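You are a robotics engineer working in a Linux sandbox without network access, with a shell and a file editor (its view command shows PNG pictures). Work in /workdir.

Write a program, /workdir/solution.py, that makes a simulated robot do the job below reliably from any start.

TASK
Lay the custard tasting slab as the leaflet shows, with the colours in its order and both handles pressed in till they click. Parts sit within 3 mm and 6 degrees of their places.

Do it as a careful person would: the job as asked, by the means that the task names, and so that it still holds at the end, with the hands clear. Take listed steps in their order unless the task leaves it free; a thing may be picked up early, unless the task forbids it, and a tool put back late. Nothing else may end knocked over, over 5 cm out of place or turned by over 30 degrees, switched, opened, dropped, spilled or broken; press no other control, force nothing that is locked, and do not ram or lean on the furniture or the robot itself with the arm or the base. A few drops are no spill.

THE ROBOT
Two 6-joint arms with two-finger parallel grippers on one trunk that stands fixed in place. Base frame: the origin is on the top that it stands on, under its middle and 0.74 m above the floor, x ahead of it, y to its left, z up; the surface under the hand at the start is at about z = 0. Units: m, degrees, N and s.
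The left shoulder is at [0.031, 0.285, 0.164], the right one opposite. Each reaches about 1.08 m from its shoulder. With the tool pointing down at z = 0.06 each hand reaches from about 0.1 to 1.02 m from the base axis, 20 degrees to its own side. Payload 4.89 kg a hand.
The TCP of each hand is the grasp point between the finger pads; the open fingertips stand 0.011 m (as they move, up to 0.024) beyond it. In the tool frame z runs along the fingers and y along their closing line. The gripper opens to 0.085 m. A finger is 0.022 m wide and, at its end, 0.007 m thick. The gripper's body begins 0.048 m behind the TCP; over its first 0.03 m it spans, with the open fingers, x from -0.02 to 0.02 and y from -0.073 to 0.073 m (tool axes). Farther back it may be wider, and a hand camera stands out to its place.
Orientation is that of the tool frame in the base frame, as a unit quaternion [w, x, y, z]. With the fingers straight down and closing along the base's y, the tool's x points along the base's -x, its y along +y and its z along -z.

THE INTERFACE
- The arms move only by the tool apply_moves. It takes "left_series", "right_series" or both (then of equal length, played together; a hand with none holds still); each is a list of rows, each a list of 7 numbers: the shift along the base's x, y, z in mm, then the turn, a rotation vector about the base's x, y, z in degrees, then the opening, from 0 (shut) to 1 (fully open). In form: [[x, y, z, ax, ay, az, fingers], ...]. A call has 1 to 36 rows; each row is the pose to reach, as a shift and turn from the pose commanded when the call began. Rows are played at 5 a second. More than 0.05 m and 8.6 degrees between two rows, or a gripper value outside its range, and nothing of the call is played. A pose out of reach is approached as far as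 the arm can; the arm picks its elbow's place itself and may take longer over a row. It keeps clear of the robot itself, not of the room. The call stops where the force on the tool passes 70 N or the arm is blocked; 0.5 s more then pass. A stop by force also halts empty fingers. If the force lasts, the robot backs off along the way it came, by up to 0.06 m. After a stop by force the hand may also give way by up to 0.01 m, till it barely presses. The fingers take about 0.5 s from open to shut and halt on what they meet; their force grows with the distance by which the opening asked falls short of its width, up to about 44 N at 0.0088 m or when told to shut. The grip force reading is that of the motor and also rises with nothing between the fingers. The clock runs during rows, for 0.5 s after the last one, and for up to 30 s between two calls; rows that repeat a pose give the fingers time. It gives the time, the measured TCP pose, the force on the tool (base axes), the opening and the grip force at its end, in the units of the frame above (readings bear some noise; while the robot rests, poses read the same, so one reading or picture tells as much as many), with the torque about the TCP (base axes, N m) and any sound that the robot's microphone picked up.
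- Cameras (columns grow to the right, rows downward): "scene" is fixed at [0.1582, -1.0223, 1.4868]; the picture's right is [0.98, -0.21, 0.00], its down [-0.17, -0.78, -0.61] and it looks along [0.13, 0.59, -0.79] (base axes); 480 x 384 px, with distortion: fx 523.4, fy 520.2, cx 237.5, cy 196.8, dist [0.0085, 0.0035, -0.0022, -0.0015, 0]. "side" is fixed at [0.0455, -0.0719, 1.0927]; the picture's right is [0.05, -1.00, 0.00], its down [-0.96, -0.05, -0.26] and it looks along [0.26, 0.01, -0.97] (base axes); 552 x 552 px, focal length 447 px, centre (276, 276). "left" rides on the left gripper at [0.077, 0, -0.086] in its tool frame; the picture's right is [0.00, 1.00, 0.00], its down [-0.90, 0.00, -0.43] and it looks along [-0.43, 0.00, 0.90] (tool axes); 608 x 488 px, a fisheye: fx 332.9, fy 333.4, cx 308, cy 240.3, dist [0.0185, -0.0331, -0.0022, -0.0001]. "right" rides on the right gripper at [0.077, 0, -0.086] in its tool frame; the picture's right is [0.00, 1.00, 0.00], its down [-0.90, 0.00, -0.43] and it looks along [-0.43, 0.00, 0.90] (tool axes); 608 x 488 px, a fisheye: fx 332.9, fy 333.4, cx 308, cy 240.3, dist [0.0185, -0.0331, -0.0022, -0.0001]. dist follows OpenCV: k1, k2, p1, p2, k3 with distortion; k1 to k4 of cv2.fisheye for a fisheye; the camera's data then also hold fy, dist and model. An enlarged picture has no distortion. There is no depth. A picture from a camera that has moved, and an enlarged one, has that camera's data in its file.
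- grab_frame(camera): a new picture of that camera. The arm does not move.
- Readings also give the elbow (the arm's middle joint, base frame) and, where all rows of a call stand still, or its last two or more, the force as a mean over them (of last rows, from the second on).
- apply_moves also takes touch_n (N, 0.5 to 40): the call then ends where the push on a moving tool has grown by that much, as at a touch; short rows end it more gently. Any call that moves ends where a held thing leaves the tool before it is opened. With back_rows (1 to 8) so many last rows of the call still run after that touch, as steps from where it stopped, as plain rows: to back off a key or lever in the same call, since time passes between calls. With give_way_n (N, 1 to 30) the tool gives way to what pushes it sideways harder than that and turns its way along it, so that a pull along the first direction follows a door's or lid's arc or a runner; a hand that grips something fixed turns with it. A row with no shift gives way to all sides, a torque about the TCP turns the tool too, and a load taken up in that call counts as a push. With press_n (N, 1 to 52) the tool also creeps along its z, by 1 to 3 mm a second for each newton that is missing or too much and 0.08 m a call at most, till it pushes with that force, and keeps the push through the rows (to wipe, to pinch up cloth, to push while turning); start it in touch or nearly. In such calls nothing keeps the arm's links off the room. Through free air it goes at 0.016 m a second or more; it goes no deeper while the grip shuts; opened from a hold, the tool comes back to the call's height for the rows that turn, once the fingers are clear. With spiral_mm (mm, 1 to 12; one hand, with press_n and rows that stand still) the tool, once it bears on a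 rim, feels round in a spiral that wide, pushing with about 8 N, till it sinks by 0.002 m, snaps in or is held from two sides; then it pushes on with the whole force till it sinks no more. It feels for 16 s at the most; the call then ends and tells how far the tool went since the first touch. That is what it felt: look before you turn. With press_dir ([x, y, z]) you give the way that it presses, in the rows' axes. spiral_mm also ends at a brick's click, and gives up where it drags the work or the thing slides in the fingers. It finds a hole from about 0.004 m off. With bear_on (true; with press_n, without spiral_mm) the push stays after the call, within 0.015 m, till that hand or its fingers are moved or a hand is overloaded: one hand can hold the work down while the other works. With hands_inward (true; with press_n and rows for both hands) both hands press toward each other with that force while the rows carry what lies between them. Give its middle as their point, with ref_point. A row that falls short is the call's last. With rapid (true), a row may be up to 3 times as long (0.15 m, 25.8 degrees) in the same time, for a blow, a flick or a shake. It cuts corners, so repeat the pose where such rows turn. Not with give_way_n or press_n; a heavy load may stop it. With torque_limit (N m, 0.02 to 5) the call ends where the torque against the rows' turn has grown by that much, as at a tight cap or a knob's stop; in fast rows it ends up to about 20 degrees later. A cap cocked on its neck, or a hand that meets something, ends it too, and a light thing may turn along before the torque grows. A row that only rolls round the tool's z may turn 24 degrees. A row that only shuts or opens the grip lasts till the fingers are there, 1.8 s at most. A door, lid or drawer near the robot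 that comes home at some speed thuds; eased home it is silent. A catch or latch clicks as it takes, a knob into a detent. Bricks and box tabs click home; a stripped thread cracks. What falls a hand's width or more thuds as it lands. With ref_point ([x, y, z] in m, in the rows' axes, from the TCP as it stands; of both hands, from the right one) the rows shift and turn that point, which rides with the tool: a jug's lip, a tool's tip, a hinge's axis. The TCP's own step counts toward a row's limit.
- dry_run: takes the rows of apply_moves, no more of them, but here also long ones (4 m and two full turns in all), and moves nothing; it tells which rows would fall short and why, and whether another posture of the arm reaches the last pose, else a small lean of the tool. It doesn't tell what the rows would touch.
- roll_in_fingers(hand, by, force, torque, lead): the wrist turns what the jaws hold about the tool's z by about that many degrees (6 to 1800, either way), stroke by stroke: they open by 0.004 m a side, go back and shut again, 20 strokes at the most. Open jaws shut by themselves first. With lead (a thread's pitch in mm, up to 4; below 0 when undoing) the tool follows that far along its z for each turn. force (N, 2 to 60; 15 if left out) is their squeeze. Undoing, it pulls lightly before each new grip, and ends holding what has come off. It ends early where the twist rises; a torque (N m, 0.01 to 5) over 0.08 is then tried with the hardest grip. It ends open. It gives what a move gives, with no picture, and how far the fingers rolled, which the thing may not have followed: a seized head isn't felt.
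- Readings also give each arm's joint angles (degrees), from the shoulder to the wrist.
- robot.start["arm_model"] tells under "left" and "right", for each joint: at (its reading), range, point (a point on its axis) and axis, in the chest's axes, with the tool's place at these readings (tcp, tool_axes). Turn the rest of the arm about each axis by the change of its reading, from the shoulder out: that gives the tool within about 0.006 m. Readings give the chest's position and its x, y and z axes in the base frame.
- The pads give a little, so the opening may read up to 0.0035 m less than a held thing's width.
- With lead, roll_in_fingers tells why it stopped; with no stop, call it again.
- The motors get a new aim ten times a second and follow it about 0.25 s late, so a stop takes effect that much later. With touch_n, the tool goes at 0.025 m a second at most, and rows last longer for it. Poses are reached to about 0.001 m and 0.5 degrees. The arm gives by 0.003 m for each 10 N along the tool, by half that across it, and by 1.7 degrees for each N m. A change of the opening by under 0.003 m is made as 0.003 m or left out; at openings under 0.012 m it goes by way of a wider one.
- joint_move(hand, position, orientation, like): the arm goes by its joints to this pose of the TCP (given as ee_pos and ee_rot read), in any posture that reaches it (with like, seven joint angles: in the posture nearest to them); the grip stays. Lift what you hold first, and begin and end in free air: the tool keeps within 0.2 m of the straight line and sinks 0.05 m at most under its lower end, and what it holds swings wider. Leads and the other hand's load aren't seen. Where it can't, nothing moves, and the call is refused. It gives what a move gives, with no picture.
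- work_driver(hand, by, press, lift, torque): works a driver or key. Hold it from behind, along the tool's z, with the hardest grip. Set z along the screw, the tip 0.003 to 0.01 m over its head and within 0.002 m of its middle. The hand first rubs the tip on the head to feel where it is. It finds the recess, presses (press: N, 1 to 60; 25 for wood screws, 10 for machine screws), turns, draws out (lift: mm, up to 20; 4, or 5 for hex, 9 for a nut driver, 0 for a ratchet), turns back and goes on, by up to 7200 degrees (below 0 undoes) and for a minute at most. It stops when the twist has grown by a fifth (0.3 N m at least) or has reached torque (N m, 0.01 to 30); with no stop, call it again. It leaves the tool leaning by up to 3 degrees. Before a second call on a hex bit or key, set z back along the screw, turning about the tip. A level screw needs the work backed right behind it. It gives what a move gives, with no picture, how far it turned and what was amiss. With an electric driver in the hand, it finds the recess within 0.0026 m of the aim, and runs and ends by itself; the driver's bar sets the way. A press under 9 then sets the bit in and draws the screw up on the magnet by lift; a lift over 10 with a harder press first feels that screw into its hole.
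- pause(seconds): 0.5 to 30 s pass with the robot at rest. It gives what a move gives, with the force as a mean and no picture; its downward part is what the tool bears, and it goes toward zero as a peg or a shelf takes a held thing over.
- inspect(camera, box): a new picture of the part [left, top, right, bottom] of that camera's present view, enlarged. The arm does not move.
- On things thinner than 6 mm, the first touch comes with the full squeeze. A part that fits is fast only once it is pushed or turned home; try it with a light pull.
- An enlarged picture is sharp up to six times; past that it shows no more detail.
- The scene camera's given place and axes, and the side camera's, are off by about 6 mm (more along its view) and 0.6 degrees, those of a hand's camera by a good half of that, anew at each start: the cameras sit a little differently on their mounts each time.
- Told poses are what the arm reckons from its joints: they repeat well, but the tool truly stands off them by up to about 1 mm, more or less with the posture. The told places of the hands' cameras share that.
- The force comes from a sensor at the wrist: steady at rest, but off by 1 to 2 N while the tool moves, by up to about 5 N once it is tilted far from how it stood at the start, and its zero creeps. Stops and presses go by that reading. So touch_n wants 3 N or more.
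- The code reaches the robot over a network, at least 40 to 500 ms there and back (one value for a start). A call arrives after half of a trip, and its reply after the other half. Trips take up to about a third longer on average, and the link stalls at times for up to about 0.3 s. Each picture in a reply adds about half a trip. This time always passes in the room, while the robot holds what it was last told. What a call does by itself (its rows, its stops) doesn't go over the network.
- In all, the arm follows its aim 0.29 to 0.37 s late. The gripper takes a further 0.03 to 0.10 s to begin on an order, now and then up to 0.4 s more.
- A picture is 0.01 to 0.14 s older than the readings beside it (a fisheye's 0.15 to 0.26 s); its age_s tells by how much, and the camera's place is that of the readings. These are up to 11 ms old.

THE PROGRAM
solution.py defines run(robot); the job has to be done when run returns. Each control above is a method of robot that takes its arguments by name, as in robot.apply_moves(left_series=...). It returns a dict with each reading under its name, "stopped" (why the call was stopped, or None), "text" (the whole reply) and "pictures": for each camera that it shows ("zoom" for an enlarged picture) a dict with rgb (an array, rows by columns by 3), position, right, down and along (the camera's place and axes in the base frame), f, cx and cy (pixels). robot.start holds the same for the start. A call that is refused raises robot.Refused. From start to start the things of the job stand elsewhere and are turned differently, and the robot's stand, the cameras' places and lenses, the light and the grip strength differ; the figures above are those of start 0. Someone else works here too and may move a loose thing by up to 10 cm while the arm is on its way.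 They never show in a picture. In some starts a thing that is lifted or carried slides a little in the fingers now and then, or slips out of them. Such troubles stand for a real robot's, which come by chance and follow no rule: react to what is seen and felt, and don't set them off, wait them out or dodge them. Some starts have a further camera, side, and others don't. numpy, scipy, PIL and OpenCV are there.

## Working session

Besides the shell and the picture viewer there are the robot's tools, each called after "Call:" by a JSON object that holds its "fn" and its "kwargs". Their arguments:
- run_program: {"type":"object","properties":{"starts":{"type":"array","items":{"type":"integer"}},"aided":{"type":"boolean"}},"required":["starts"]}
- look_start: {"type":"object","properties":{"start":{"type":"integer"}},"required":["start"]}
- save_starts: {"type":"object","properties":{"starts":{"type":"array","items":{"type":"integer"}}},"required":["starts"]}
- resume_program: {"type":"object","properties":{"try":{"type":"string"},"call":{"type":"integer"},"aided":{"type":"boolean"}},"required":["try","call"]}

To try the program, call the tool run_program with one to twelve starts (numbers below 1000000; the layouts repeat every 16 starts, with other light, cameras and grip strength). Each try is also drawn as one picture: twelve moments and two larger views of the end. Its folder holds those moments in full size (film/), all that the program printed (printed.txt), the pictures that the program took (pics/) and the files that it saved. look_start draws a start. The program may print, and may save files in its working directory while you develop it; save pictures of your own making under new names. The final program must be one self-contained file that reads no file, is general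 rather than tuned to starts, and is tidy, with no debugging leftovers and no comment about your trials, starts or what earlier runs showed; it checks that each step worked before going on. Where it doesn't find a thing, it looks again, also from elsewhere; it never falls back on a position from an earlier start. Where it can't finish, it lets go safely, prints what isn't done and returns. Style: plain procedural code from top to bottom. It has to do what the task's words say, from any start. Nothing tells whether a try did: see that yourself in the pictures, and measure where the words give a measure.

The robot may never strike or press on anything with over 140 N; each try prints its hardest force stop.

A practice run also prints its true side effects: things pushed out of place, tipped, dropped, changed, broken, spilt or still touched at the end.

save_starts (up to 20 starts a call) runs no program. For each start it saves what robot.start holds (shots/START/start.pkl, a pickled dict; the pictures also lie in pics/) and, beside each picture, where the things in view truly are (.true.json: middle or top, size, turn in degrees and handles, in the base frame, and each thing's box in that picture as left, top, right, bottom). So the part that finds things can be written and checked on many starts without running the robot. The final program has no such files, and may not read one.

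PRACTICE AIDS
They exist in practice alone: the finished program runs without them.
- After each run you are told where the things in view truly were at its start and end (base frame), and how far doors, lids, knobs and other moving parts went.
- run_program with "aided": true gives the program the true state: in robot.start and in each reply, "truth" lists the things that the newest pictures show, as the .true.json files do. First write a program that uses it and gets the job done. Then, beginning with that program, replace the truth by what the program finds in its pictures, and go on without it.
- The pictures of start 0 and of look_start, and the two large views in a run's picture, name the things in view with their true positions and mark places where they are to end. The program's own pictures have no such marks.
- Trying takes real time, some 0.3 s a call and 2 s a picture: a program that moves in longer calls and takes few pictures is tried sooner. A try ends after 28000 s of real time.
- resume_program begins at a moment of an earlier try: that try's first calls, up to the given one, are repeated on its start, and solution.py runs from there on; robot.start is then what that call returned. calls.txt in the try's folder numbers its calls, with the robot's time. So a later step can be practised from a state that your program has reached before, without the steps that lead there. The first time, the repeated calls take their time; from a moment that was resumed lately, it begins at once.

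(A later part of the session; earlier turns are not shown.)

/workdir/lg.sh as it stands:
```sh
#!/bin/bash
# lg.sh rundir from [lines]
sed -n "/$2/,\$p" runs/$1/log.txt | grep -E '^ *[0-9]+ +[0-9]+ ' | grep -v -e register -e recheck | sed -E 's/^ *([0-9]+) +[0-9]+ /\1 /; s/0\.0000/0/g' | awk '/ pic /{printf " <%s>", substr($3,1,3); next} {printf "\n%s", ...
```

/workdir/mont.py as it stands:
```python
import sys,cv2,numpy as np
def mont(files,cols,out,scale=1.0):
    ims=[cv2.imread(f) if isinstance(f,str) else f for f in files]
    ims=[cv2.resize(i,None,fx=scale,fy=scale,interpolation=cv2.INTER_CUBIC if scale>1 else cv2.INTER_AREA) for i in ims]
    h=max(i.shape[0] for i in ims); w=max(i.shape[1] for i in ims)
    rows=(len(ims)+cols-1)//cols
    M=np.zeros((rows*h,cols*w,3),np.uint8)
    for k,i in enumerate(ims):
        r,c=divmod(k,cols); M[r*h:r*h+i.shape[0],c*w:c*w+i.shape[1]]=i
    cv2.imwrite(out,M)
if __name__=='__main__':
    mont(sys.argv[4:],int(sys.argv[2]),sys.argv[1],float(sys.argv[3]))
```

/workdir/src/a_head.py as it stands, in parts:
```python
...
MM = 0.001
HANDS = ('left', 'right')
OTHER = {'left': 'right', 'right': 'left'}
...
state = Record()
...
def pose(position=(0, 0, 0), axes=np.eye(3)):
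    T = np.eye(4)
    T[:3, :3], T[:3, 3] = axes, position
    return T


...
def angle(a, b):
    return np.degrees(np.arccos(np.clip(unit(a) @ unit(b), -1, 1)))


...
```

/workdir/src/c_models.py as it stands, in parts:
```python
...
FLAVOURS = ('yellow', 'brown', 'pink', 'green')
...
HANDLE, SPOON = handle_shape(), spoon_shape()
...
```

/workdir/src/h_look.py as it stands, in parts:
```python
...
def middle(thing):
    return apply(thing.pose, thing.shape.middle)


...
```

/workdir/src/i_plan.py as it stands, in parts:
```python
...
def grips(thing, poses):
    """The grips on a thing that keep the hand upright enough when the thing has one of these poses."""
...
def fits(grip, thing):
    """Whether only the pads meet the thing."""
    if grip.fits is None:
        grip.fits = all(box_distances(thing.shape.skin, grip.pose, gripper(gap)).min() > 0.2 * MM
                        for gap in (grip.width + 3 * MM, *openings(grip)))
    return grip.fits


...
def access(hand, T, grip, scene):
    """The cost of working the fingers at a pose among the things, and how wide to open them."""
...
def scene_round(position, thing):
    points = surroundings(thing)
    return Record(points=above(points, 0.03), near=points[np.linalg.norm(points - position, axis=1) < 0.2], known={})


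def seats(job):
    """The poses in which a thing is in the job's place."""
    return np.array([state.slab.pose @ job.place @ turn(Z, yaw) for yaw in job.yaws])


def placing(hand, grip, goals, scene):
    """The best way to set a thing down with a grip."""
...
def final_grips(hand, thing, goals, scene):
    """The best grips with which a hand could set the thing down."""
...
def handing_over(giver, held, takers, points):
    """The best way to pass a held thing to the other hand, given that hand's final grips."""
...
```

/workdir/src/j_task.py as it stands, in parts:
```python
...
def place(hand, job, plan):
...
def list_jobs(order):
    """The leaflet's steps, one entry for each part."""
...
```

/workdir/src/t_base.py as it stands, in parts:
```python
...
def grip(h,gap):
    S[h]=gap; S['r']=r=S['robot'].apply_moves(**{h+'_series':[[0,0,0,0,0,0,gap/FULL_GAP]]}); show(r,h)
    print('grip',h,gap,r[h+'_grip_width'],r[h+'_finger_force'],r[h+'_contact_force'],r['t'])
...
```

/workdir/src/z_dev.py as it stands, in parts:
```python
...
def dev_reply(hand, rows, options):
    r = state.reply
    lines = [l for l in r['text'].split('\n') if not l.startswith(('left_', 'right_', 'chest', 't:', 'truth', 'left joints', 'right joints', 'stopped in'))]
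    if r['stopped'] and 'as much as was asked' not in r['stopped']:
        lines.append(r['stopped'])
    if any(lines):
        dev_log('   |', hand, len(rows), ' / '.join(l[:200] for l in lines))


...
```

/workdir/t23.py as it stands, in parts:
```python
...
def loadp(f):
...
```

```bash
cd /workdir; cat t23.py t30.py t31.py; ls runs | tail -20
```

```text
exec(open('dev.py').read())
def loadp(f):
    d=pickle.load(open(f,'rb'))
    state.white=d['white']; state.mount=d['mount']; state.walls=d['walls']
    V=[]
    for p in d['views']:
        rgb=cv2.imdecode(p['png'],1)
        light=cv2.GaussianBlur((rgb.astype(np.float32)/255)**2.2,(0,0),0.7)
        V.append(Record(hand=p['hand'],told=p['told'],pose=p['pose'],f=p['f'],centre=p['centre'],arms=p['arms'],light=light,maps={},rgb=rgb))
    forms={f.name:f for f in [SLAB,LEAFLET,POST,HANDLE,SPOON,LID,SHAKER,*POTS.values(),*TAGS.values()]}
    state.things=[]; main=None
    for name,left,P,laid,first in d['things']:
        t=Record(shape=BOARDS['left' if left else 'right'] if name=='board' else forms[name],pose=P,laid=laid,last_place=None)
        state.things.append(t)
        if first: main=t
    state.slab,state.leaflet=state.things[:2]
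    return d,V,main
exec(open('t23.py').read())
# usage: run:num[:kind[:radius]] ...  crops round the main thing (or nearest of a kind to xyz)
ims=[]; N=int(sys.argv[1]); cols=int(sys.argv[2])
for a in sys.argv[3:]:
    run,num,*rest=a.split(':'); f=glob.glob(f'runs/{run}/{int(num):03d}_*.pkl')[0]
    d,V,t=loadp(f)
    if d['T'] is not None: t.pose=d['T']
    r=float(rest[0]) if rest else .07
    c=np.array([float(x) for x in rest[1].split(',')]) if len(rest)>1 and rest[1] else middle(t)
    for k,v in enumerate(V):
        if len(rest)>2 and str(k) not in rest[2]: continue
        im=draw(v,[x for x in state.things if x.pose is not None and (x is t or np.linalg.norm(middle(x)-c)<r+x.shape.radius)],(c,r,N),dot=.6)
        cv2.putText(im,f'{run[-2:]}:{num}',(2,12),0,0.45,(0,0,255),1); ims.append(im)
mont(ims,cols,'v/m.png')
exec(open('t23.py').read())
class Fake:
    class Refused(Exception): pass
    def __init__(s,tools,gaps): s.T=dict(tools); s.g=dict(gaps); s.rows=0
    def reply(s):
        r={'stopped':None,'text':'','t':0}
        for h in HANDS:
            x,y,z,w=Rotation.from_matrix(s.T[h][:3,:3]).as_quat(); r[h+'_ee_pos']=s.T[h][:3,3]; r[h+'_ee_rot']=[w,x,y,z]; r[h+'_grip_width']=s.g[h]
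        return r
    def apply_moves(s,**k):
        for h in HANDS:
            if h+'_series' in k:
                row=k[h+'_series'][-1]; s.rows+=len(k[h+'_series']); s.T[h]=displaced(s.T[h],np.array(row[:3])*MM,row[3:6])
                s.g[h]=max(row[6]*FULL_GAP,state.holds[h].width if h in state.holds else 0)
        return s.reply()
def dev_reply(*a): pass
def fake(d,t):
    state.holds={h:Record(**x,thing=t) for h,x in d['holds'].items()}
    state.gaps={h:0 if h in state.holds else FULL_GAP for h in HANDS}; state.clicks=0
    state.robot=Fake(d['tools'],{h:state.holds[h].width if h in state.holds else FULL_GAP for h in HANDS}); state.reply=state.robot.reply()
011_start23
011_start25
011_start26
011_start27
011_start30
011_start31
011_start33
012_start16
013_start49
013_start50
013_start51
013_start52
013_start53
013_start54
013_start55
013_start56
013_start57
013_start58
013_start59
013_start62
```

View /workdir/start0/pics/000_side.png

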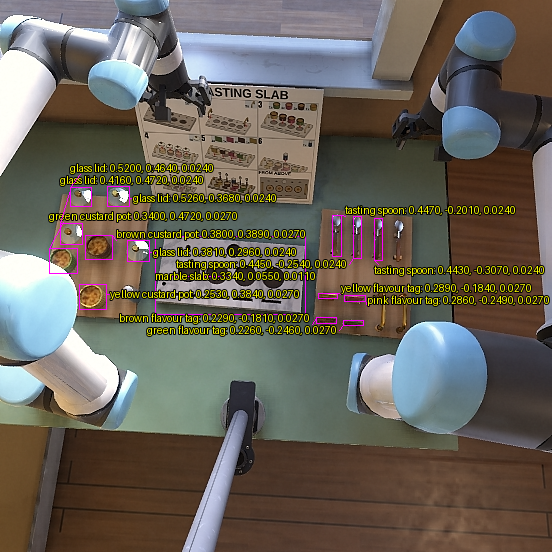

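```bash
cd /workdir; ./lg.sh 013_start52 'JOB spoon at -115' 70; cat dev.py | head -60
```

```text
806 JOB spoon at -115 mm
806 plan spoon [0.399 -0.204 0.0235] (right 4.1 [0 0 -0.0250] 0.0248 0.449)
814    | right 23 head pan, tilt: [13.0, 64.7]
815    | right 1 head pan, tilt: [13.0, 64.7]
817    | right 6 head pan, tilt: [13.0, 64.7]
817 pregrasp spoon 0.866 mm[0.3 -1.0 -0.2] deg[0.3 -0.3 0.5] <057>
818    | right 1 head pan, tilt: [13.0, 64.7]
819    | right 1 head pan, tilt: [13.0, 64.7]
820    | right 1 head pan, tilt: [13.0, 64.7]
821    | right 3 head pan, tilt: [13.0, 64.7]
821 at mm[-0.3 -0.2 0.2] deg[-0.0 -0.2 0.2] (0.800 0.600 0.300) False
823    | right 1 head pan, tilt: [13.0, 64.7]
823 grip right spoon 0.0084 0.0088 (0.800 0.300 0.400)
825    | right 7 head pan, tilt: [13.0, 64.7]
825 carry right None 3.2
829    | right 17 head pan, tilt: [13.0, 64.7]
832    | left 14 head pan, tilt: [13.0, 64.7]
832 hold spoon 0.912 mm[1.9 -0.3 -0.7] deg[-16.5 -0.2 -0.3] <058>
835    | left 5 head pan, tilt: [13.0, 64.7]
838    | left 12 head pan, tilt: [13.0, 64.7]
839    | left 1 head pan, tilt: [13.0, 64.7]
839 grip left spoon 0.0084 0.0088 (1.4 -0.700 -0.900)
840    | right 1 head pan, tilt: [13.0, 64.7]
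843    | right 9 head pan, tilt: [13.0, 64.7]
843 carry left 0.343 None
849    | left 27 head pan, tilt: [13.0, 64.7]
852    | left 10 head pan, tilt: [13.0, 64.7]
855    | right 9 head pan, tilt: [13.0, 64.7]
855 hold spoon 0.801 mm[2.8 -0.3 -0.3] deg[-0.0 -0.6 -0.0] <059>
856    | left 1 head pan, tilt: [13.0, 64.7]
856 hold spoon 0.823 mm[-0.9 -0.2 -0.4] deg[-0.1 0.0 -0.0] <060>
857    | left 1 head pan, tilt: [13.0, 64.7]
858    | left 1 head pan, tilt: [13.0, 64.7]
859    | left 1 head pan, tilt: [13.0, 64.7]
860    | left 8 head pan, tilt: [13.0, 64.7]
860 lower 4 mm[0.1 -0.2 14.2] deg[0.3 0.2 0.2] (0.400 0.500 0.400) True 0
862    | left 7 head pan, tilt: [13.0, 64.7]
862 lower 7 mm[0.2 0.2 13.3] deg[0.1 0.4 0.3] (-0.100 0.200 -0.200) True 0
863    | left 6 head pan, tilt: [13.0, 64.7]
863 lower 10 mm[0.3 0.4 -1.0] deg[0.6 0.2 0.3] (-0.300 3.0 6.6) False 0
865    | left 1 head pan, tilt: [13.0, 64.7]
867    | left 5 head pan, tilt: [13.0, 64.7]
868    | left 1 head pan, tilt: [13.0, 64.7]
869    | left 1 head pan, tilt: [13.0, 64.7]
869 verify spoon (0.871 0.867 0.898 0.832) 0.0012 4.1 mm[-0.2 0.8 -0.9] deg[0.3 -0.4 4.1] <061>
869 JOB spoon at -58 mm
869 plan spoon [0.401 -0.257 0.0235] (right 4.2 [0 0 -0.0250] 0.0248 0.243)
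876    | right 19 head pan, tilt: [13.0, 64.7]
877    | right 1 head pan, tilt: [13.0, 64.7]
879    | right 6 head pan, tilt: [13.0, 64.7]
879 pregrasp spoon 0.860 mm[-0.1 -2.4 0.5] deg[0.1 1.7 1.0] <062>
880    | right 1 head pan, tilt: [13.0, 64.7]
881    | right 1 head pan, tilt: [13.0, 64.7]
882    | right 1 head pan, tilt: [13.0, 64.7]
883    | right 3 head pan, tilt: [13.0, 64.7]
883 at mm[-0.1 -0.4 -0.0] deg[-0.4 0.3 -0.1] (0.200 -0.100 0.300) False
884    | right 1 head pan, tilt: [13.0, 64.7]
884 grip right spoon 0.0084 0.0088 (0.700 0.900 0.200)
886    | right 7 head pan, tilt: [13.0, 64.7]
886 carry right None 3.2
891    | right 17 head pan, tilt: [13.0, 64.7]
896    | left 23 head pan, tilt: [13.0, 64.7]
896 hold spoon 0.935 mm[0.5 0.1 0.5] deg[-22.2 1.1 -0.1] <063>
898    | left 6 head pan, tilt: [13.0, 64.7]
902    | left 12 head pan, tilt: [13.0, 64.7]
903    | left 1 head pan, tilt: [13.0, 64.7]
903 grip left spoon 0.0084 0.0088 (0.700 -1.1 -0.900)
904    | right 1 head pan, tilt: [13.0, 64.7]
907    | right 9 head pan, tilt: [13.0, 64.7]

import pickle,json,glob,sys,time,re
for _f in ('a_head','b_kin','c_models','d_vision','e_search','f_room','g_motion','h_look','i_plan','j_task'):
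    try: _s=open(f'/workdir/src/{_f}.py').read()
    except FileNotFoundError: continue
    exec(compile(_s,_f,'exec'))
from mont import mont
np.set_printoptions(suppress=True,linewidth=160)
state.__dict__.update(mount={h:np.eye(4) for h in HANDS},things=[],white={},holds={},walls=np.array([.66,.69]))
STARTS=[33,18,19,20,21,22,23,25,26,27,30,31]
def truth(s):
    out=[]
    for f in sorted(glob.glob(f'/workdir/shots/{s%16}/pics/*.true.json')):
        for t in json.load(open(f))['things']:
            if not any(t['name']==o['name'] and t['centre']==o['centre'] for o in out): out.append(t)
    return out
def loadviews(s):
    V=[]
    for p in pickle.load(open(f'/workdir/runs/011_start{s}/data.pkl','rb'))['views']:
        p['rgb']=cv2.imdecode(p['rgb'],1); v=make_view(p['hand'],p,{h:stance(h,solve(h,p['tools'][h]),p['gaps'][h]) for h in HANDS}); v.tag=p['tag']; v.rgb=p['rgb']; V.append(v)
    return V
def draw(view,things,box=None,scale=1,dot=0.8):
    im=view.rgb[:,:,::-1]; o=np.zeros(2)
    if box is not None:
        c=project(view,np.array(box[0])); r=box[1]*view.f/((np.array(box[0])-view.pose[:3,3])@view.pose[:3,2]); scale=box[2]/2/r; o=c-r
    n=box[2] if box is not None else int(608*scale)
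    im=cv2.warpAffine(im,np.array([[scale,0,-o[0]*scale],[0,scale,-o[1]*scale]]),(n,n),flags=cv2.INTER_CUBIC)
    for t in things:
        if t.pose is None: continue
        P=outline(view,t,t.pose)[0]
        for u in (project(view,P)-o)*scale:
            if 0<=u[0]<n-1 and 0<=u[1]<n-1: cv2.circle(im,(int(u[0]*16),int(u[1]*16)),int(16*dot),(255,0,255) if 'pink' not in t.shape.name else (255,255,0),-1,cv2.LINE_AA,4)
    return im
def ortho(v,T,w,h,res):
    a,b=np.meshgrid((np.arange(w)-(w-1)/2)*res,(np.arange(h)-(h-1)/2)*res)
    m=project(v,apply(T,np.dstack([a,-b,0*a]))).astype(np.float32)
    return cv2.remap(v.rgb,m,None,cv2.INTER_CUBIC)[:,:,::-1].copy()

def ray(v,u): return unit(v.pose[:3,:3]@np.r_[(np.array(u)-v.centre)/v.f,1])
def tri(*vu):
    A=np.zeros((3,3)); b=np.zeros(3)
    for v,u in vu:
        d=ray(v,u); M=np.eye(3)-np.outer(d,d); A+=M; b+=M@v.pose[:3,3]
    return np.linalg.solve(A,b)
def hit(v,u,z):
    e,d=v.pose[:3,3],ray(v,u); return e+d*(z-e[2])/d[2]
def dev_log(*a): print('   log',*[np.round(x,3) if isinstance(x,(float,np.ndarray,np.floating)) else x for x in a])
def dev_views(*a,**k): pass
```

```bash
cd /workdir; export OMP_NUM_THREADS=1 OPENBLAS_NUM_THREADS=1; sed -i "s/'left joints', 'right joints', 'stopped in'/'left joints', 'right joints', 'stopped in', 'head pan'/" src/z_dev.py; sed -i 's/grep -v -e register -e recheck/grep -v -e register -e recheck -e "head pan"/' lg.sh; python t30.py 400 4 013_start52:57:0.075 013_start52:58:0.075 013_start52:60:0.075 013_start52:61:0.075
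```

```text
(no output)
```

View /workdir/v/m.png

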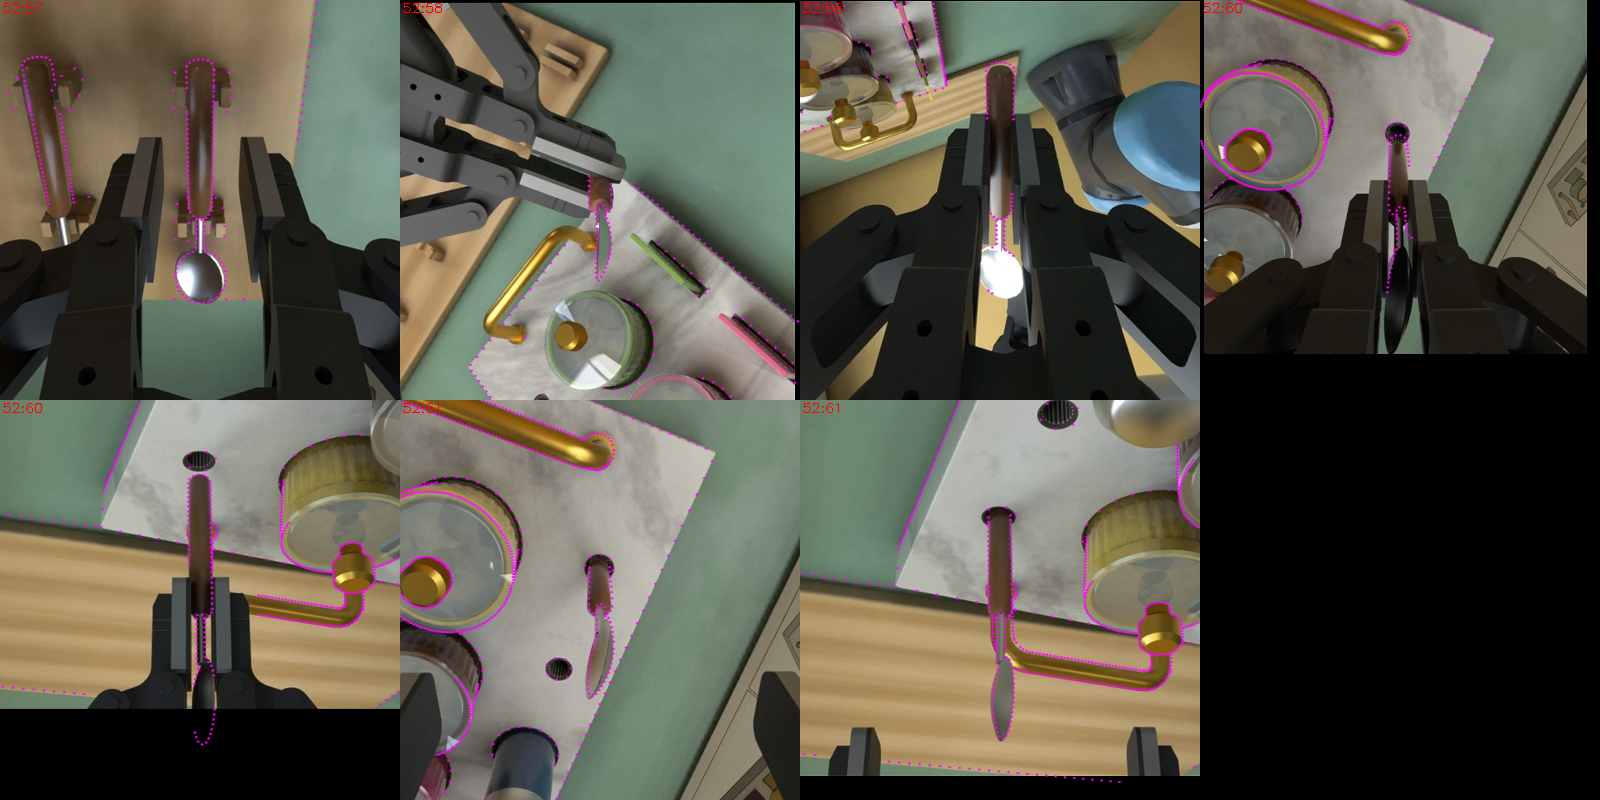

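```bash
cd /workdir; for r in 49 52 55 56 58 59; do echo "== $r"; sed -n '/JOB spoon at -115/,$p' runs/013_start$r/log.txt | grep -E 'JOB|lower|verify spoon|MISHAP' | awk '{ if ($3=="JOB") printf "\n"; else if ($3=="lower") printf " L%s:%s", $4,$7; else if ($3=="verify") printf " V%s %s %s", $(NF-2),$(NF-1),$NF; else printf " M" }'; echo; done; ls runs/013_start52 | grep -v -e pkl -e jpg; 
```

```text
== 49

 L4:-1.4] Vdeg[-0.3 -0.2 -2.9]
 L4:-0.4] Vdeg[-0.0 -0.1 -1.3]
 L4:13.8] L7:13.4] L10:-1.1] Vdeg[0.2 0.0 -3.3]
 L4:-0.6] Vdeg[0.3 0.1 -2.0] Vdeg[0.3 -0.1 -2.9] Vdeg[0.2 -0.1 -2.1] Vdeg[0.0 0.1 -3.9] Vdeg[0.1 -0.1 -2.5]
== 52

 L4:14.2] L7:13.3] L10:-1.0] Vdeg[0.3 -0.4 4.1]
 L4:13.9] L7:-1.0] Vdeg[1.2 0.1 2.4]
 M L4:13.5] L7:-1.2] Vdeg[0.6 -0.1 -1.4]
 L4:13.9] L7:-0.9] Vdeg[0.2 -0.1 1.6] Vdeg[0.3 -0.1 1.0] Vdeg[0.3 -0.1 0.8] Vdeg[-0.1 0.0 -1.6] Vdeg[-0.0 -0.2 1.5]
== 55

 L4:14.9] L7:14.9] L10:14.7] L7:-3.7] Vdeg[-0.0 -0.0 -4.7]
 L4:14.9] L7:14.8] L10:14.7] L7:-1.6] Vdeg[0.1 -0.1 -3.0]
 L4:13.7] L7:-1.1] Vdeg[0.3 0.1 -3.0]
 L4:-0.8] Vdeg[-0.1 0.0 -2.0] Vdeg[0.2 0.0 -6.9] Vdeg[0.1 0.0 -4.3] Vdeg[-0.1 0.0 -3.4] Vdeg[-0.1 -0.2 -1.5] L4:13.5] L7:-0.9] Vdeg[0.9 0.2 1.6]
== 56

 L4:0.7] Vdeg[0.2 0.0 -2.8]
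 L4:-0.5] Vdeg[0.5 0.1 -3.9]
 L4:-0.8] Vdeg[0.1 0.0 -3.8]
 L4:-1.4] Vdeg[-0.3 0.0 15.8] M L4:-0.6] Vdeg[0.0 -0.2 3.5] Vdeg[0.0 -0.1 -2.3] Vdeg[0.2 0.1 -4.4] Vdeg[-0.4 -0.1 -6.9] Vdeg[-0.0 -0.0 2.9] L4:1.1] Vdeg[1.0 -0.4 -0.4]
== 58

 L4:0.4] Vdeg[-0.4 -0.2 4.3]
 L4:12.0] L7:-0.6] Vdeg[1.6 0.4 1.1]
 L4:-0.6] Vdeg[0.4 0.1 0.5]
 L4:-0.5] Vdeg[0.1 0.0 2.1] Vdeg[0.2 -0.0 2.2] Vdeg[0.1 0.0 1.3] Vdeg[-0.1 0.1 0.6] Vdeg[0.1 -0.2 0.0]
== 59

 L4:12.5] L7:-0.6] Vdeg[0.2 -0.0 0.1]
 L4:-0.8] Vdeg[1.3 0.4 0.2]
 L4:13.3] L7:-0.8] Vdeg[0.3 0.1 -0.7]
 L4:14.7] L7:-0.5] Vdeg[-0.1 -0.0 -0.8] Vdeg[0.4 -0.1 -1.5] Vdeg[0.2 0.1 0.1] Vdeg[-0.1 -0.0 -0.4] Vdeg[-0.1 -0.1 -1.5] L4:0.2]
calls.txt
film
film.png
log.txt
pics
printed.txt
solution.py
```

```bash
cd /workdir; cat runs/013_start53/printed.txt | head -30; ./lg.sh 013_start53 'JOB pink tag' 60; ./lg.sh 013_start53 'JOB green tag' 50
```

```text
green pot at 105 mm: the green pot slipped out
green pot at 105 mm: the green pot is not where it was
yellow tag at -105 mm: the left arm finds no free way
yellow tag at -105 mm: the left arm finds no free way
brown tag at -35 mm: the brown tag slipped out
brown tag at -35 mm: the fingers missed the brown tag
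brown tag at -35 mm: the fingers missed the brown tag
brown tag at -35 mm: no grip on the brown tag is free
brown tag at -35 mm: no grip on the brown tag is free
brown tag at -35 mm: no grip on the brown tag is free
brown tag at -35 mm: no grip on the brown tag is free
Stopping: no grip on the brown tag is free
Not done: brown tag at -35 mm, pink tag at 35 mm, green tag at 105 mm, shaker at 0 mm, spoon at -115 mm, spoon at -58 mm, spoon at 58 mm, spoon at 115 mm
```

```bash
cd /workdir; ./lg.sh 013_start53 'JOB brown tag' 40
```

```text
759 JOB brown tag at -35 mm
759 plan brown tag [0.219 -0.173 0.0263] (right 0.907 [0 0 0.0280] 0.0190 0.734)
767 pregrasp brown tag 0.863 mm[1.7 0.9 0.1] deg[0.2 1.0 -0.1] <045>
772 at mm[0.4 -0.0 -0.3] deg[0.3 -0.2 0.1] (-0.600 0.300 0.900) False
773 grip right brown tag 0.0029 0.0030 (-1.2 0.300 0.800)
775    | right 7 stopped in row 7 (right hand): the held thing left the tool; the commanded pose is now the measured one
775 MISHAP brown tag at -35 mm the brown tag slipped out <046>
796 plan brown tag [0.241 -0.167 0.0161] (right 4.4 [0 0 0.0100] 0.0596 16.3)
806 pregrasp brown tag 0.957 mm[0.1 -0.2 0.2] deg[-0.5 -0.6 0.1] <047>
810 at mm[-0.1 -0.1 0.2] deg[0.3 -0.5 -0.1] (-1.5 -0.100 -1.1) False
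811    | right 1 stopped in row 1 (right hand): the held thing left the tool; the commanded pose is now the measured one
811 grip right brown tag 0 0.0436 (-1.6 -1.3 1.9)
813 MISHAP brown tag at -35 mm the fingers missed the brown tag <048>
833 plan brown tag [0.236 -0.154 0.0170] (right 4.5 [0 0 0.0100] 0.0596 21.8)
843 pregrasp brown tag 0.946 mm[0.1 -0.2 0.4] deg[-0.6 -1.3 -0.2] <049>
847 at mm[-0.1 -0.1 0.2] deg[0.1 -0.3 -0.0] (-1.3 -0.900 -1.0) False
849 grip right brown tag 0.0131 0.0436 (-0.100 -4.6 14.2)
851 MISHAP brown tag at -35 mm the fingers missed the brown tag <050>
872 plan brown tag [0.229 -0.131 0.0068] None
872 MISHAP brown tag at -35 mm no grip on the brown tag is free <051>
895 plan brown tag [0.229 -0.131 0.0070] None
895 MISHAP brown tag at -35 mm no grip on the brown tag is free <052>
918 plan brown tag [0.229 -0.131 0.0067] None
918 MISHAP brown tag at -35 mm no grip on the brown tag is free <053>
941 plan brown tag [0.229 -0.131 0.0068] None
941 MISHAP brown tag at -35 mm no grip on the brown tag is free
```

```bash
cd /workdir; export OMP_NUM_THREADS=1 OPENBLAS_NUM_THREADS=1; python t30.py 330 5 013_start53:46:0.06:0.24,-0.167,0.016:012 013_start53:47:0.06 013_start53:49:0.06 013_start53:50:0.06:0.229,-0.131,0.007
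```

```text
(no output)
```

View /workdir/v/m.png

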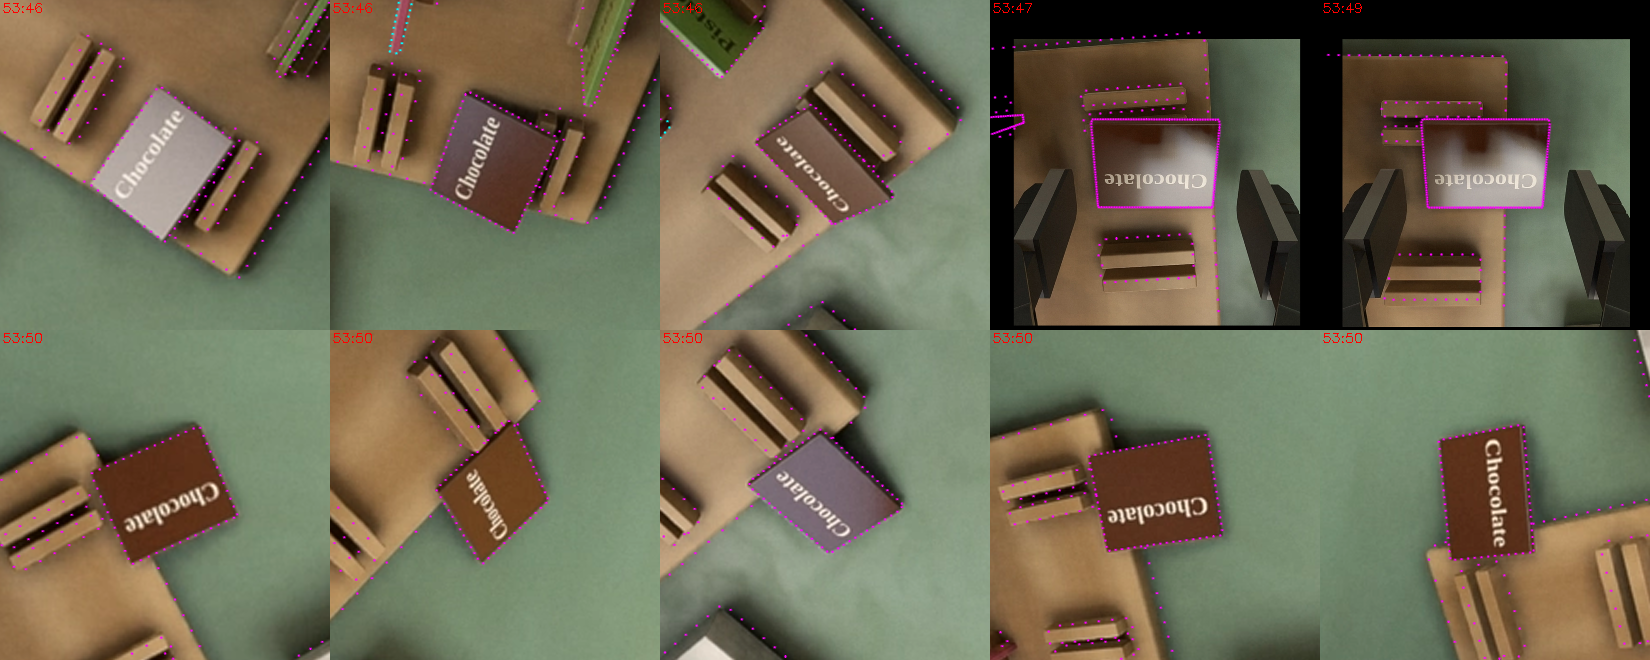

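```bash
cd /workdir; export OMP_NUM_THREADS=1 OPENBLAS_NUM_THREADS=1; grep -E 'plan|MISHAP|pic' runs/013_start57/log.txt | tail -14 | cut -c1-140;  grep -E 'plan|MISHAP|pic' runs/013_start51/log.txt | tail -14 | cut -c1-140
```

```text
1150 1430 plan spoon [0.456 -0.369 0.0235] None
1150 1430 MISHAP spoon at 115 mm no grip on the spoon is free
1180 1453    pic 076_survey_slab
1180 1459 plan spoon [0.456 -0.369 0.0235] None
1180 1459 MISHAP spoon at 115 mm no grip on the spoon is free
1210 1480    pic 077_survey_slab
1210 1486 plan spoon [0.456 -0.369 0.0238] None
1210 1486 MISHAP spoon at 115 mm no grip on the spoon is free
1242 1508    pic 078_survey_slab
1242 1513 plan spoon [0.456 -0.369 0.0237] None
1242 1513 MISHAP spoon at 115 mm no grip on the spoon is free
1272 1536    pic 079_survey_slab
1272 1542 plan spoon [0.456 -0.369 0.0237] None
1272 1542 MISHAP spoon at 115 mm no grip on the spoon is free
1280 1635 plan spoon [0.450 -0.290 0.0234] None
1280 1635 MISHAP spoon at 58 mm no grip on the spoon is free
1309 1655    pic 081_survey_slab
1309 1662 plan spoon [0.450 -0.290 0.0235] None
1309 1662 MISHAP spoon at 58 mm no grip on the spoon is free
1339 1684    pic 082_survey_slab
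1339 1691 plan spoon [0.450 -0.290 0.0235] None
1339 1691 MISHAP spoon at 58 mm no grip on the spoon is free
1369 1711    pic 083_survey_slab
1369 1717 plan spoon [0.450 -0.290 0.0233] None
1369 1717 MISHAP spoon at 58 mm no grip on the spoon is free
1398 1739    pic 084_survey_slab
1398 1745 plan spoon [0.450 -0.290 0.0232] None
1398 1745 MISHAP spoon at 58 mm no grip on the spoon is free
```

```bash
cd /workdir; export OMP_NUM_THREADS=1 OPENBLAS_NUM_THREADS=1; cat > t33.py <<'E'
exec(open('t23.py').read())
for f,x,at in (('runs/013_start57/079_survey_slab.pkl',115,(0.456,-0.369)),('runs/013_start51/084_survey_slab.pkl',58,(0.45,-0.29))):
    d,V,_=loadp(f)
    thing=min((t for t in state.things if t.shape is SPOON and t.pose is not None),key=lambda t:np.linalg.norm(middle(t)[:2]-at))
    print(thing.pose.round(3), 'roll',np.degrees(np.arcsin(thing.pose[2,0])))
    job=[j for j in list_jobs(FLAVOURS) if j.shape is SPOON and abs(j.place[0,3]-x*MM)<1e-6][0]
    goals, choices = seats(job), grips(thing, thing.pose[None])
    here, there = scene_round(middle(thing), thing), scene_round(goals[0, :3, 3], thing)
    for hand in HANDS:
        ok=[g for g in choices if fits(g,thing)]
        acc=[g for g in ok if access(hand,thing.pose@g.pose,g,here)]
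        tk=final_grips(OTHER[hand],thing,goals,there)
        print(hand,len(choices),len(ok),len(acc),'takers',len(tk),'direct',sum(bool(placing(hand,g,goals,there)) for g in acc),'passed',sum(bool(handing_over(hand,g,tk,there.points)) for g in acc[:40]))
        print('  takers',[(int(t.grip.point[2]*1e3),int(angle(t.grip.pose[:3,2],-Z)),int(np.degrees(np.arctan2(t.grip.pose[1,1],t.grip.pose[0,1]))),round(t.cost,2)) for t in tk])
        print('  acc',[(int(g.point[2]*1e3),int(angle(g.pose[:3,2],-Z)),int(np.degrees(np.arctan2(g.pose[1,1],g.pose[0,1])))) for g in acc[:40]])
E
python t33.py
```

```text
[[ 0.134 -0.046  0.99   0.455]
 [-0.921  0.363  0.141 -0.369]
 [-0.365 -0.931  0.007  0.024]
 [ 0.     0.     0.     1.   ]] roll -21.430153900161656
left 656 650 94 takers 40 direct 0 passed 0
  takers [(-1, 0, -112, np.float64(0.55)), (-1, 0, -97, np.float64(0.56)), (-1, 0, -82, np.float64(0.57)), (-1, 0, -67, np.float64(0.58)), (-1, 0, 112, np.float64(0.61)), (-1, 0, 97, np.float64(0.63)), (-1, 0, 82, np.float64(0.66)), (-1, 15, -112, np.float64(0.66)), (-1, 15, -97, np.float64(0.66)), (-1, 15, -97, np.float64(0.68)), (-12, 0, -97, np.float64(0.69)), (-1, 15, -82, np.float64(0.69)), (-1, 15, -127, np.float64(0.69)), (-1, 15, -112, np.float64(0.69)), (-1, 15, -67, np.float64(0.7)), (-1, 15, -67, np.float64(0.7)), (-1, 15, -82, np.float64(0.7)), (-1, 0, 67, np.float64(0.71)), (-1, 15, 112, np.float64(0.72)), (-1, 15, 97, np.float64(0.74)), (-1, 0, -112, np.float64(0.75)), (-1, 15, 112, np.float64(0.75)), (-12, 0, -112, np.float64(0.75)), (-12, 0, -67, np.float64(0.76)), (-1, 0, -97, np.float64(0.76)), (-1, 15, -52, np.float64(0.76)), (-1, 15, 82, np.float64(0.76)), (-1, 0, -82, np.float64(0.77)), (-1, 15, 127, np.float64(0.78)), (-1, 0, -67, np.float64(0.78)), (-12, 0, 112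, np.float64(0.79)), (-12, 0, 82, np.float64(0.79)), (-1, 15, 97, np.float64(0.79)), (-1, 15, 82, np.float64(0.79)), (-12, 15, -97, np.float64(0.8)), (-12, 0, -82, np.float64(0.8)), (-12, 15, -97, np.float64(0.8)), (-12, 15, -112, np.float64(0.81)), (-1, 0, 112, np.float64(0.81)), (-1, 15, 67, np.float64(0.82))]
  acc [(-1, 75, -51), (-1, 75, -36), (-1, 89, -21), (-1, 89, -51), (-1, 89, -36), (-1, 104, -21), (-1, 104, -51), (-1, 104, -36), (-1, 119, -21), (-1, 119, -36), (-1, 134, -21), (-1, 119, 143), (-1, 119, 158), (-1, 104, 128), (-1, 104, 143), (-1, 104, 158), (-1, 90, 128), (-1, 90, 143), (-1, 90, 158), (-1, 75, 128), (-1, 75, 143), (-1, 75, -51), (-1, 75, -36), (-1, 89, -21), (-1, 89, -51), (-1, 89, -36), (-1, 104, -21), (-1, 104, -51), (-1, 104, -36), (-1, 119, -21), (-1, 119, -51), (-1, 119, -36), (-1, 134, -21), (-1, 134, -36), (-1, 134, 143), (-1, 134, 158), (-1, 119, 128), (-1, 119, 143), (-1, 119, 158), (-1, 104, 128)]
right 656 650 123 takers 40 direct 0 passed 0
  takers [(-1, 0, 112, np.float64(0.67)), (-1, 0, 97, np.float64(0.68)), (-1, 0, 82, np.float64(0.69)), (-1, 0, 67, np.float64(0.7)), (-1, 0, -112, np.float64(0.72)), (-1, 0, -97, np.float64(0.74)), (-1, 0, -82, np.float64(0.77)), (-1, 15, 112, np.float64(0.79)), (-1, 15, 97, np.float64(0.79)), (-1, 15, 112, np.float64(0.79)), (-1, 15, 82, np.float64(0.8)), (-1, 15, 82, np.float64(0.8)), (-12, 0, 82, np.float64(0.82)), (-1, 0, -67, np.float64(0.82)), (-1, 15, 67, np.float64(0.82)), (-1, 15, 97, np.float64(0.82)), (-1, 15, -112, np.float64(0.82)), (-1, 15, 127, np.float64(0.83)), (-1, 15, 67, np.float64(0.84)), (-1, 15, -97, np.float64(0.84)), (-12, 0, 112, np.float64(0.84)), (-1, 15, 52, np.float64(0.85)), (-1, 15, -127, np.float64(0.86)), (-1, 0, 112, np.float64(0.87)), (-12, 0, -97, np.float64(0.87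)), (-1, 15, -112, np.float64(0.87)), (-1, 15, -97, np.float64(0.88)), (-1, 0, 97, np.float64(0.88)), (-1, 0, 82, np.float64(0.89)), (-1, 15, -82, np.float64(0.9)), (-1, 0, 67, np.float64(0.9)), (-12, 0, 67, np.float64(0.9)), (-12, 0, 97, np.float64(0.91)), (-1, 15, -82, np.float64(0.91)), (-1, 0, -112, np.float64(0.92)), (-12, 0, -112, np.float64(0.92)), (-1, 15, -67, np.float64(0.93)), (-12, 15, 97, np.float64(0.93)), (-12, 15, 82, np.float64(0.93)), (-12, 15, 82, np.float64(0.93))]
  acc [(-1, 60, -21), (-1, 60, -6), (-1, 75, -21), (-1, 75, -6), (-1, 75, 8), (-1, 89, -21), (-1, 89, -6), (-1, 89, 8), (-1, 104, -21), (-1, 104, -6), (-1, 104, -36), (-1, 104, 128), (-1, 104, 143), (-1, 104, 158), (-1, 104, 173), (-1, 90, 128), (-1, 90, 143), (-1, 90, 158), (-1, 90, 173), (-1, 90, -171), (-1, 75, 128), (-1, 75, 143), (-1, 75, 158), (-1, 75, 173), (-1, 75, -171), (-1, 60, 143), (-1, 60, 158), (-1, 60, 173), (-1, 60, -21), (-1, 60, -6), (-1, 75, -21), (-1, 75, -6), (-1, 75, 8), (-1, 89, -21), (-1, 89, -6), (-1, 89, 8), (-1, 104, -21), (-1, 104, -6), (-1, 104, 8), (-1, 104, -36)]
[[ 0.014  0.002  1.     0.449]
 [-0.918  0.397  0.012 -0.29 ]
 [-0.397 -0.918  0.007  0.023]
 [ 0.     0.     0.     1.   ]] roll -23.37337697688379
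left 656 648 130 takers 40 direct 0 passed 0
  takers [(-1, 0, -112, np.float64(0.63)), (-1, 0, -97, np.float64(0.64)), (-1, 0, -82, np.float64(0.65)), (-1, 0, -67, np.float64(0.66)), (-1, 0, 112, np.float64(0.69)), (-1, 0, 97, np.float64(0.71)), (-12, 0, -112, np.float64(0.72)), (-12, 0, -97, np.float64(0.73)), (-1, 0, 82, np.float64(0.74)), (-1, 15, -127, np.float64(0.74)), (-12, 0, -82, np.float64(0.74)), (-1, 15, -112, np.float64(0.74)), (-1, 15, -112, np.float64(0.74)), (-1, 15, -97, np.float64(0.75)), (-1, 15, -97, np.float64(0.75)), (-12, 0, -67, np.float64(0.76)), (-1, 15, -82, np.float64(0.76)), (-1, 15, -82, np.float64(0.77)), (-1, 15, -67, np.float64(0.77)), (-12, 0, 112, np.float64(0.78)), (-1, 0, 67, np.float64(0.78)), (-1, 15, -67, np.float64(0.78)), (-1, 15, -52, np.float64(0.79)), (-1, 15, 112, np.float64(0.79)), (-1, 15, 127, np.float64(0.79)), (-12, 0, 97, np.float64(0.8)), (-1, 15, 97, np.float64(0.81)), (-1, 15, 112, np.float64(0.81)), (-12, 0, 82, np.float64(0.83)), (-1, 0, -112, np.float64(0.83)), (-1, 15, 82, np.float64(0.83)), (-1, 15, 97, np.float64(0.84)), (-1, 0, -97, np.float64(0.84)), (-1, 0, -82, np.float64(0.85)), (-12, 15, -82, np.float64(0.86)), (-1, 0, -67, np.float64(0.86)), (-1, 15, 82, np.float64(0.87)), (-12, 0, 67, np.float64(0.87)), (-1, 15, 67, np.float64(0.87)), (-1, 0, 112, np.float64(0.89))]
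  acc [(-1, 75, -23), (-1, 75, -38), (-1, 89, -23), (-1, 89, -8), (-1, 89, -53), (-1, 89, -38), (-1, 104, -23), (-1, 104, -8), (-1, 104, -53), (-1, 104, -38), (-1, 119, -23), (-1, 119, -8), (-1, 119, -38), (-1, 134, -23), (-1, 134, -8), (-1, 119, 141), (-1, 119, 156), (-1, 119, 171), (-1, 104, 126), (-1, 104, 141), (-1, 104, 156), (-1, 104, 171), (-1, 90, 126), (-1, 90, 141), (-1, 90, 156), (-1, 90, 171), (-1, 75, 141), (-1, 75, 156), (-1, 75, -23), (-1, 75, -53), (-1, 75, -38), (-1, 89, -23), (-1, 89, -8), (-1, 89, -53), (-1, 89, -38), (-1, 104, -23), (-1, 104, -8), (-1, 104, -53), (-1, 104, -38), (-1, 119, -23)]
right 656 648 108 takers 40 direct 0 passed 0
  takers [(-1, 0, 112, np.float64(0.63)), (-1, 0, 97, np.float64(0.64)), (-1, 0, 82, np.float64(0.65)), (-1, 0, 67, np.float64(0.66)), (-1, 0, -112, np.float64(0.69)), (-1, 0, -97, np.float64(0.71)), (-12, 0, 112, np.float64(0.72)), (-12, 0, 97, np.float64(0.73)), (-1, 0, -82, np.float64(0.74)), (-1, 15, 127, np.float64(0.74)), (-12, 0, 82, np.float64(0.74)), (-1, 15, 112, np.float64(0.74)), (-1, 15, 112, np.float64(0.74)), (-1, 15, 97, np.float64(0.75)), (-1, 15, 97, np.float64(0.75)), (-12, 0, 67, np.float64(0.75)), (-1, 15, 82, np.float64(0.76)), (-1, 15, 82, np.float64(0.76)), (-1, 15, 67, np.float64(0.77)), (-12, 0, -112, np.float64(0.78)), (-1, 0, -67, np.float64(0.78)), (-1, 15, 67, np.float64(0.78)), (-1, 15, 52, np.float64(0.78)), (-1, 15, -112, np.float64(0.79)), (-1, 15, -127, np.float64(0.79)), (-12, 0, -97, np.float64(0.8)), (-1, 15, -97, np.float64(0.81)), (-1, 15, -112, np.float64(0.81)), (-12, 0, -82, np.float64(0.83)), (-1, 0, 112, np.float64(0.83)), (-1, 15, -82, np.float64(0.83)), (-1, 15, -97, np.float64(0.84)), (-1, 0, 97, np.float64(0.84)), (-12, 15, 97, np.float64(0.84)), (-1, 0, 82, np.float64(0.85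)), (-1, 0, 67, np.float64(0.86)), (-1, 15, -82, np.float64(0.87)), (-12, 0, -67, np.float64(0.87)), (-1, 15, -67, np.float64(0.87)), (-1, 0, -112, np.float64(0.89))]
  acc [(-1, 60, -8), (-1, 60, -38), (-1, 75, -8), (-1, 75, 6), (-1, 89, 6), (-1, 89, -53), (-1, 104, -53), (-1, 119, 141), (-1, 104, 126), (-1, 104, 141), (-1, 104, 156), (-1, 104, 171), (-1, 90, 126), (-1, 90, 141), (-1, 90, 156), (-1, 90, 171), (-1, 90, -173), (-1, 75, 141), (-1, 75, 156), (-1, 75, 171), (-1, 75, -173), (-1, 60, 141), (-1, 60, 156), (-1, 60, 171), (-1, 60, -8), (-1, 60, -38), (-1, 75, -8), (-1, 75, 6), (-1, 75, -53), (-1, 89, 6), (-1, 89, -53), (-1, 104, 6), (-1, 104, -53), (-1, 119, 126), (-1, 119, 141), (-1, 104, 126), (-1, 104, 141), (-1, 104, 156), (-1, 104, 171), (-1, 104, -173)]
```

```bash
cd /workdir; for r in 49 50 51 52 53 54 55 56 57 58 59 62; do echo "== $r: $(grep -E 'MISHAP' runs/013_start$r/log.txt | sed -E 's/^ *([0-9]+) +[0-9]+ MISHAP .* mm /\1 /' | grep -v 'no grip' | grep -v 'free way' | tr '\n' ';' | cut -c1-420)"; done; grep -h pregrasp runs/013_*/log.txt | awk '{k=$4; if ($5=="pot"||$5=="tag") {k=$5; s=$6} else s=$5; print k, s}' | sort | awk '{a[$1]=a[$1]" "$2} END {for (k in a) print k, a[k]}' | sed 's/ 0\./ ./g' | cut -c1-200
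```

```text
== 49: 
== 50: 
== 51: 911 the spoon does not go into its place;945 the spoon does not go into its place;979 the spoon does not go into its place;1000 the spoon does not sit right;1104 the spoon does not sit right;1132 the spoon does not sit right;1178 the spoon does not sit right;1230 the spoon is not where it was;
== 52: 626 the brown tag slipped out;940 the spoon is not where it was;
== 53: 422 the green pot slipped out;457 the green pot is not where it was;775 the brown tag slipped out;813 the fingers missed the brown tag;851 the fingers missed the brown tag;
== 54: 915 the spoon does not sit right;971 the spoon does not go into its place;1005 the spoon does not go into its place;1038 the spoon does not go into its place;1047 the spoon has shifted in the hand;1064 the spoon cannot be laid as it is held;1332 no spoon was found;
== 55: 
== 56: 519 the lid slipped out;745 the yellow tag does not go into its place;1212 the spoon does not sit right;
== 57: 385 the green pot slipped out;934 the spoon does not sit right;1098 the spoon is not where it was;
== 58: 405 the pink pot does not sit right;426 the pink pot slipped out;860 the shaker is not where it was;
== 59: 
== 62: 569 the yellow tag is not where it was;608 the yellow tag slipped out;1071 the fingers missed the spoon;1074 the right arm did not get through: stopped in row 1 (right hand): the held thing left the tool; the commanded pose is now the measured one;1103 the right hand touched something on its way;1140 the right hand touched something on its way;1176 the right hand touched something on its way;1216 the right hand touch
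tag  .310 .764 .785 .794 .803 .831 .852 .863 .867 .871 .871 .875 .892 .894 .905 .906 .922 .924 .927 .929 .933 .937 .943 .946 .957 .966 .968 .971 .973 .973 .976 .977 .979 .981 .981 .984 .984 .987 .987 
lid  .901 .905 .919 .924 .957 .961 .963 .964 .968 .977 .983 .983 .984 .984 .985 .985 .986 .988 .989 .989 .989 .990 .990 .993 .994 .994 .994 .994 .995 .995 .995 .997 .999 .999 1.0 1.0 1.0 1.0 1.0 1.0 1
pot  .152 .696 .721 .722 .724 .730 .743 .753 .764 .777 .781 .793 .796 .796 .802 .835 .837 .843 .860 .865 .869 .887 .888 .890 .891 .893 .901 .906 .920 .922 .935 .936 .943 .946 .948 .954 .956 .970 .972 
spoon  .691 .753 .756 .778 .779 .784 .786 .790 .798 .805 .806 .814 .815 .819 .824 .835 .836 .839 .844 .847 .847 .849 .858 .860 .861 .861 .862 .864 .866 .870 .877 .879 .881 .895 .902 .903 .922 .925 .92
shaker  .365 .815 .855 .858 .861 .868 .877 .879 .883 .892 .903
handle  .949 .962 .963 .964 .967 .968 .971 .971 .973 .975 .975 .977 .977 .980 .980 .980 .981 .984 .985 .988 .995 1.0 1.0 1.0
```

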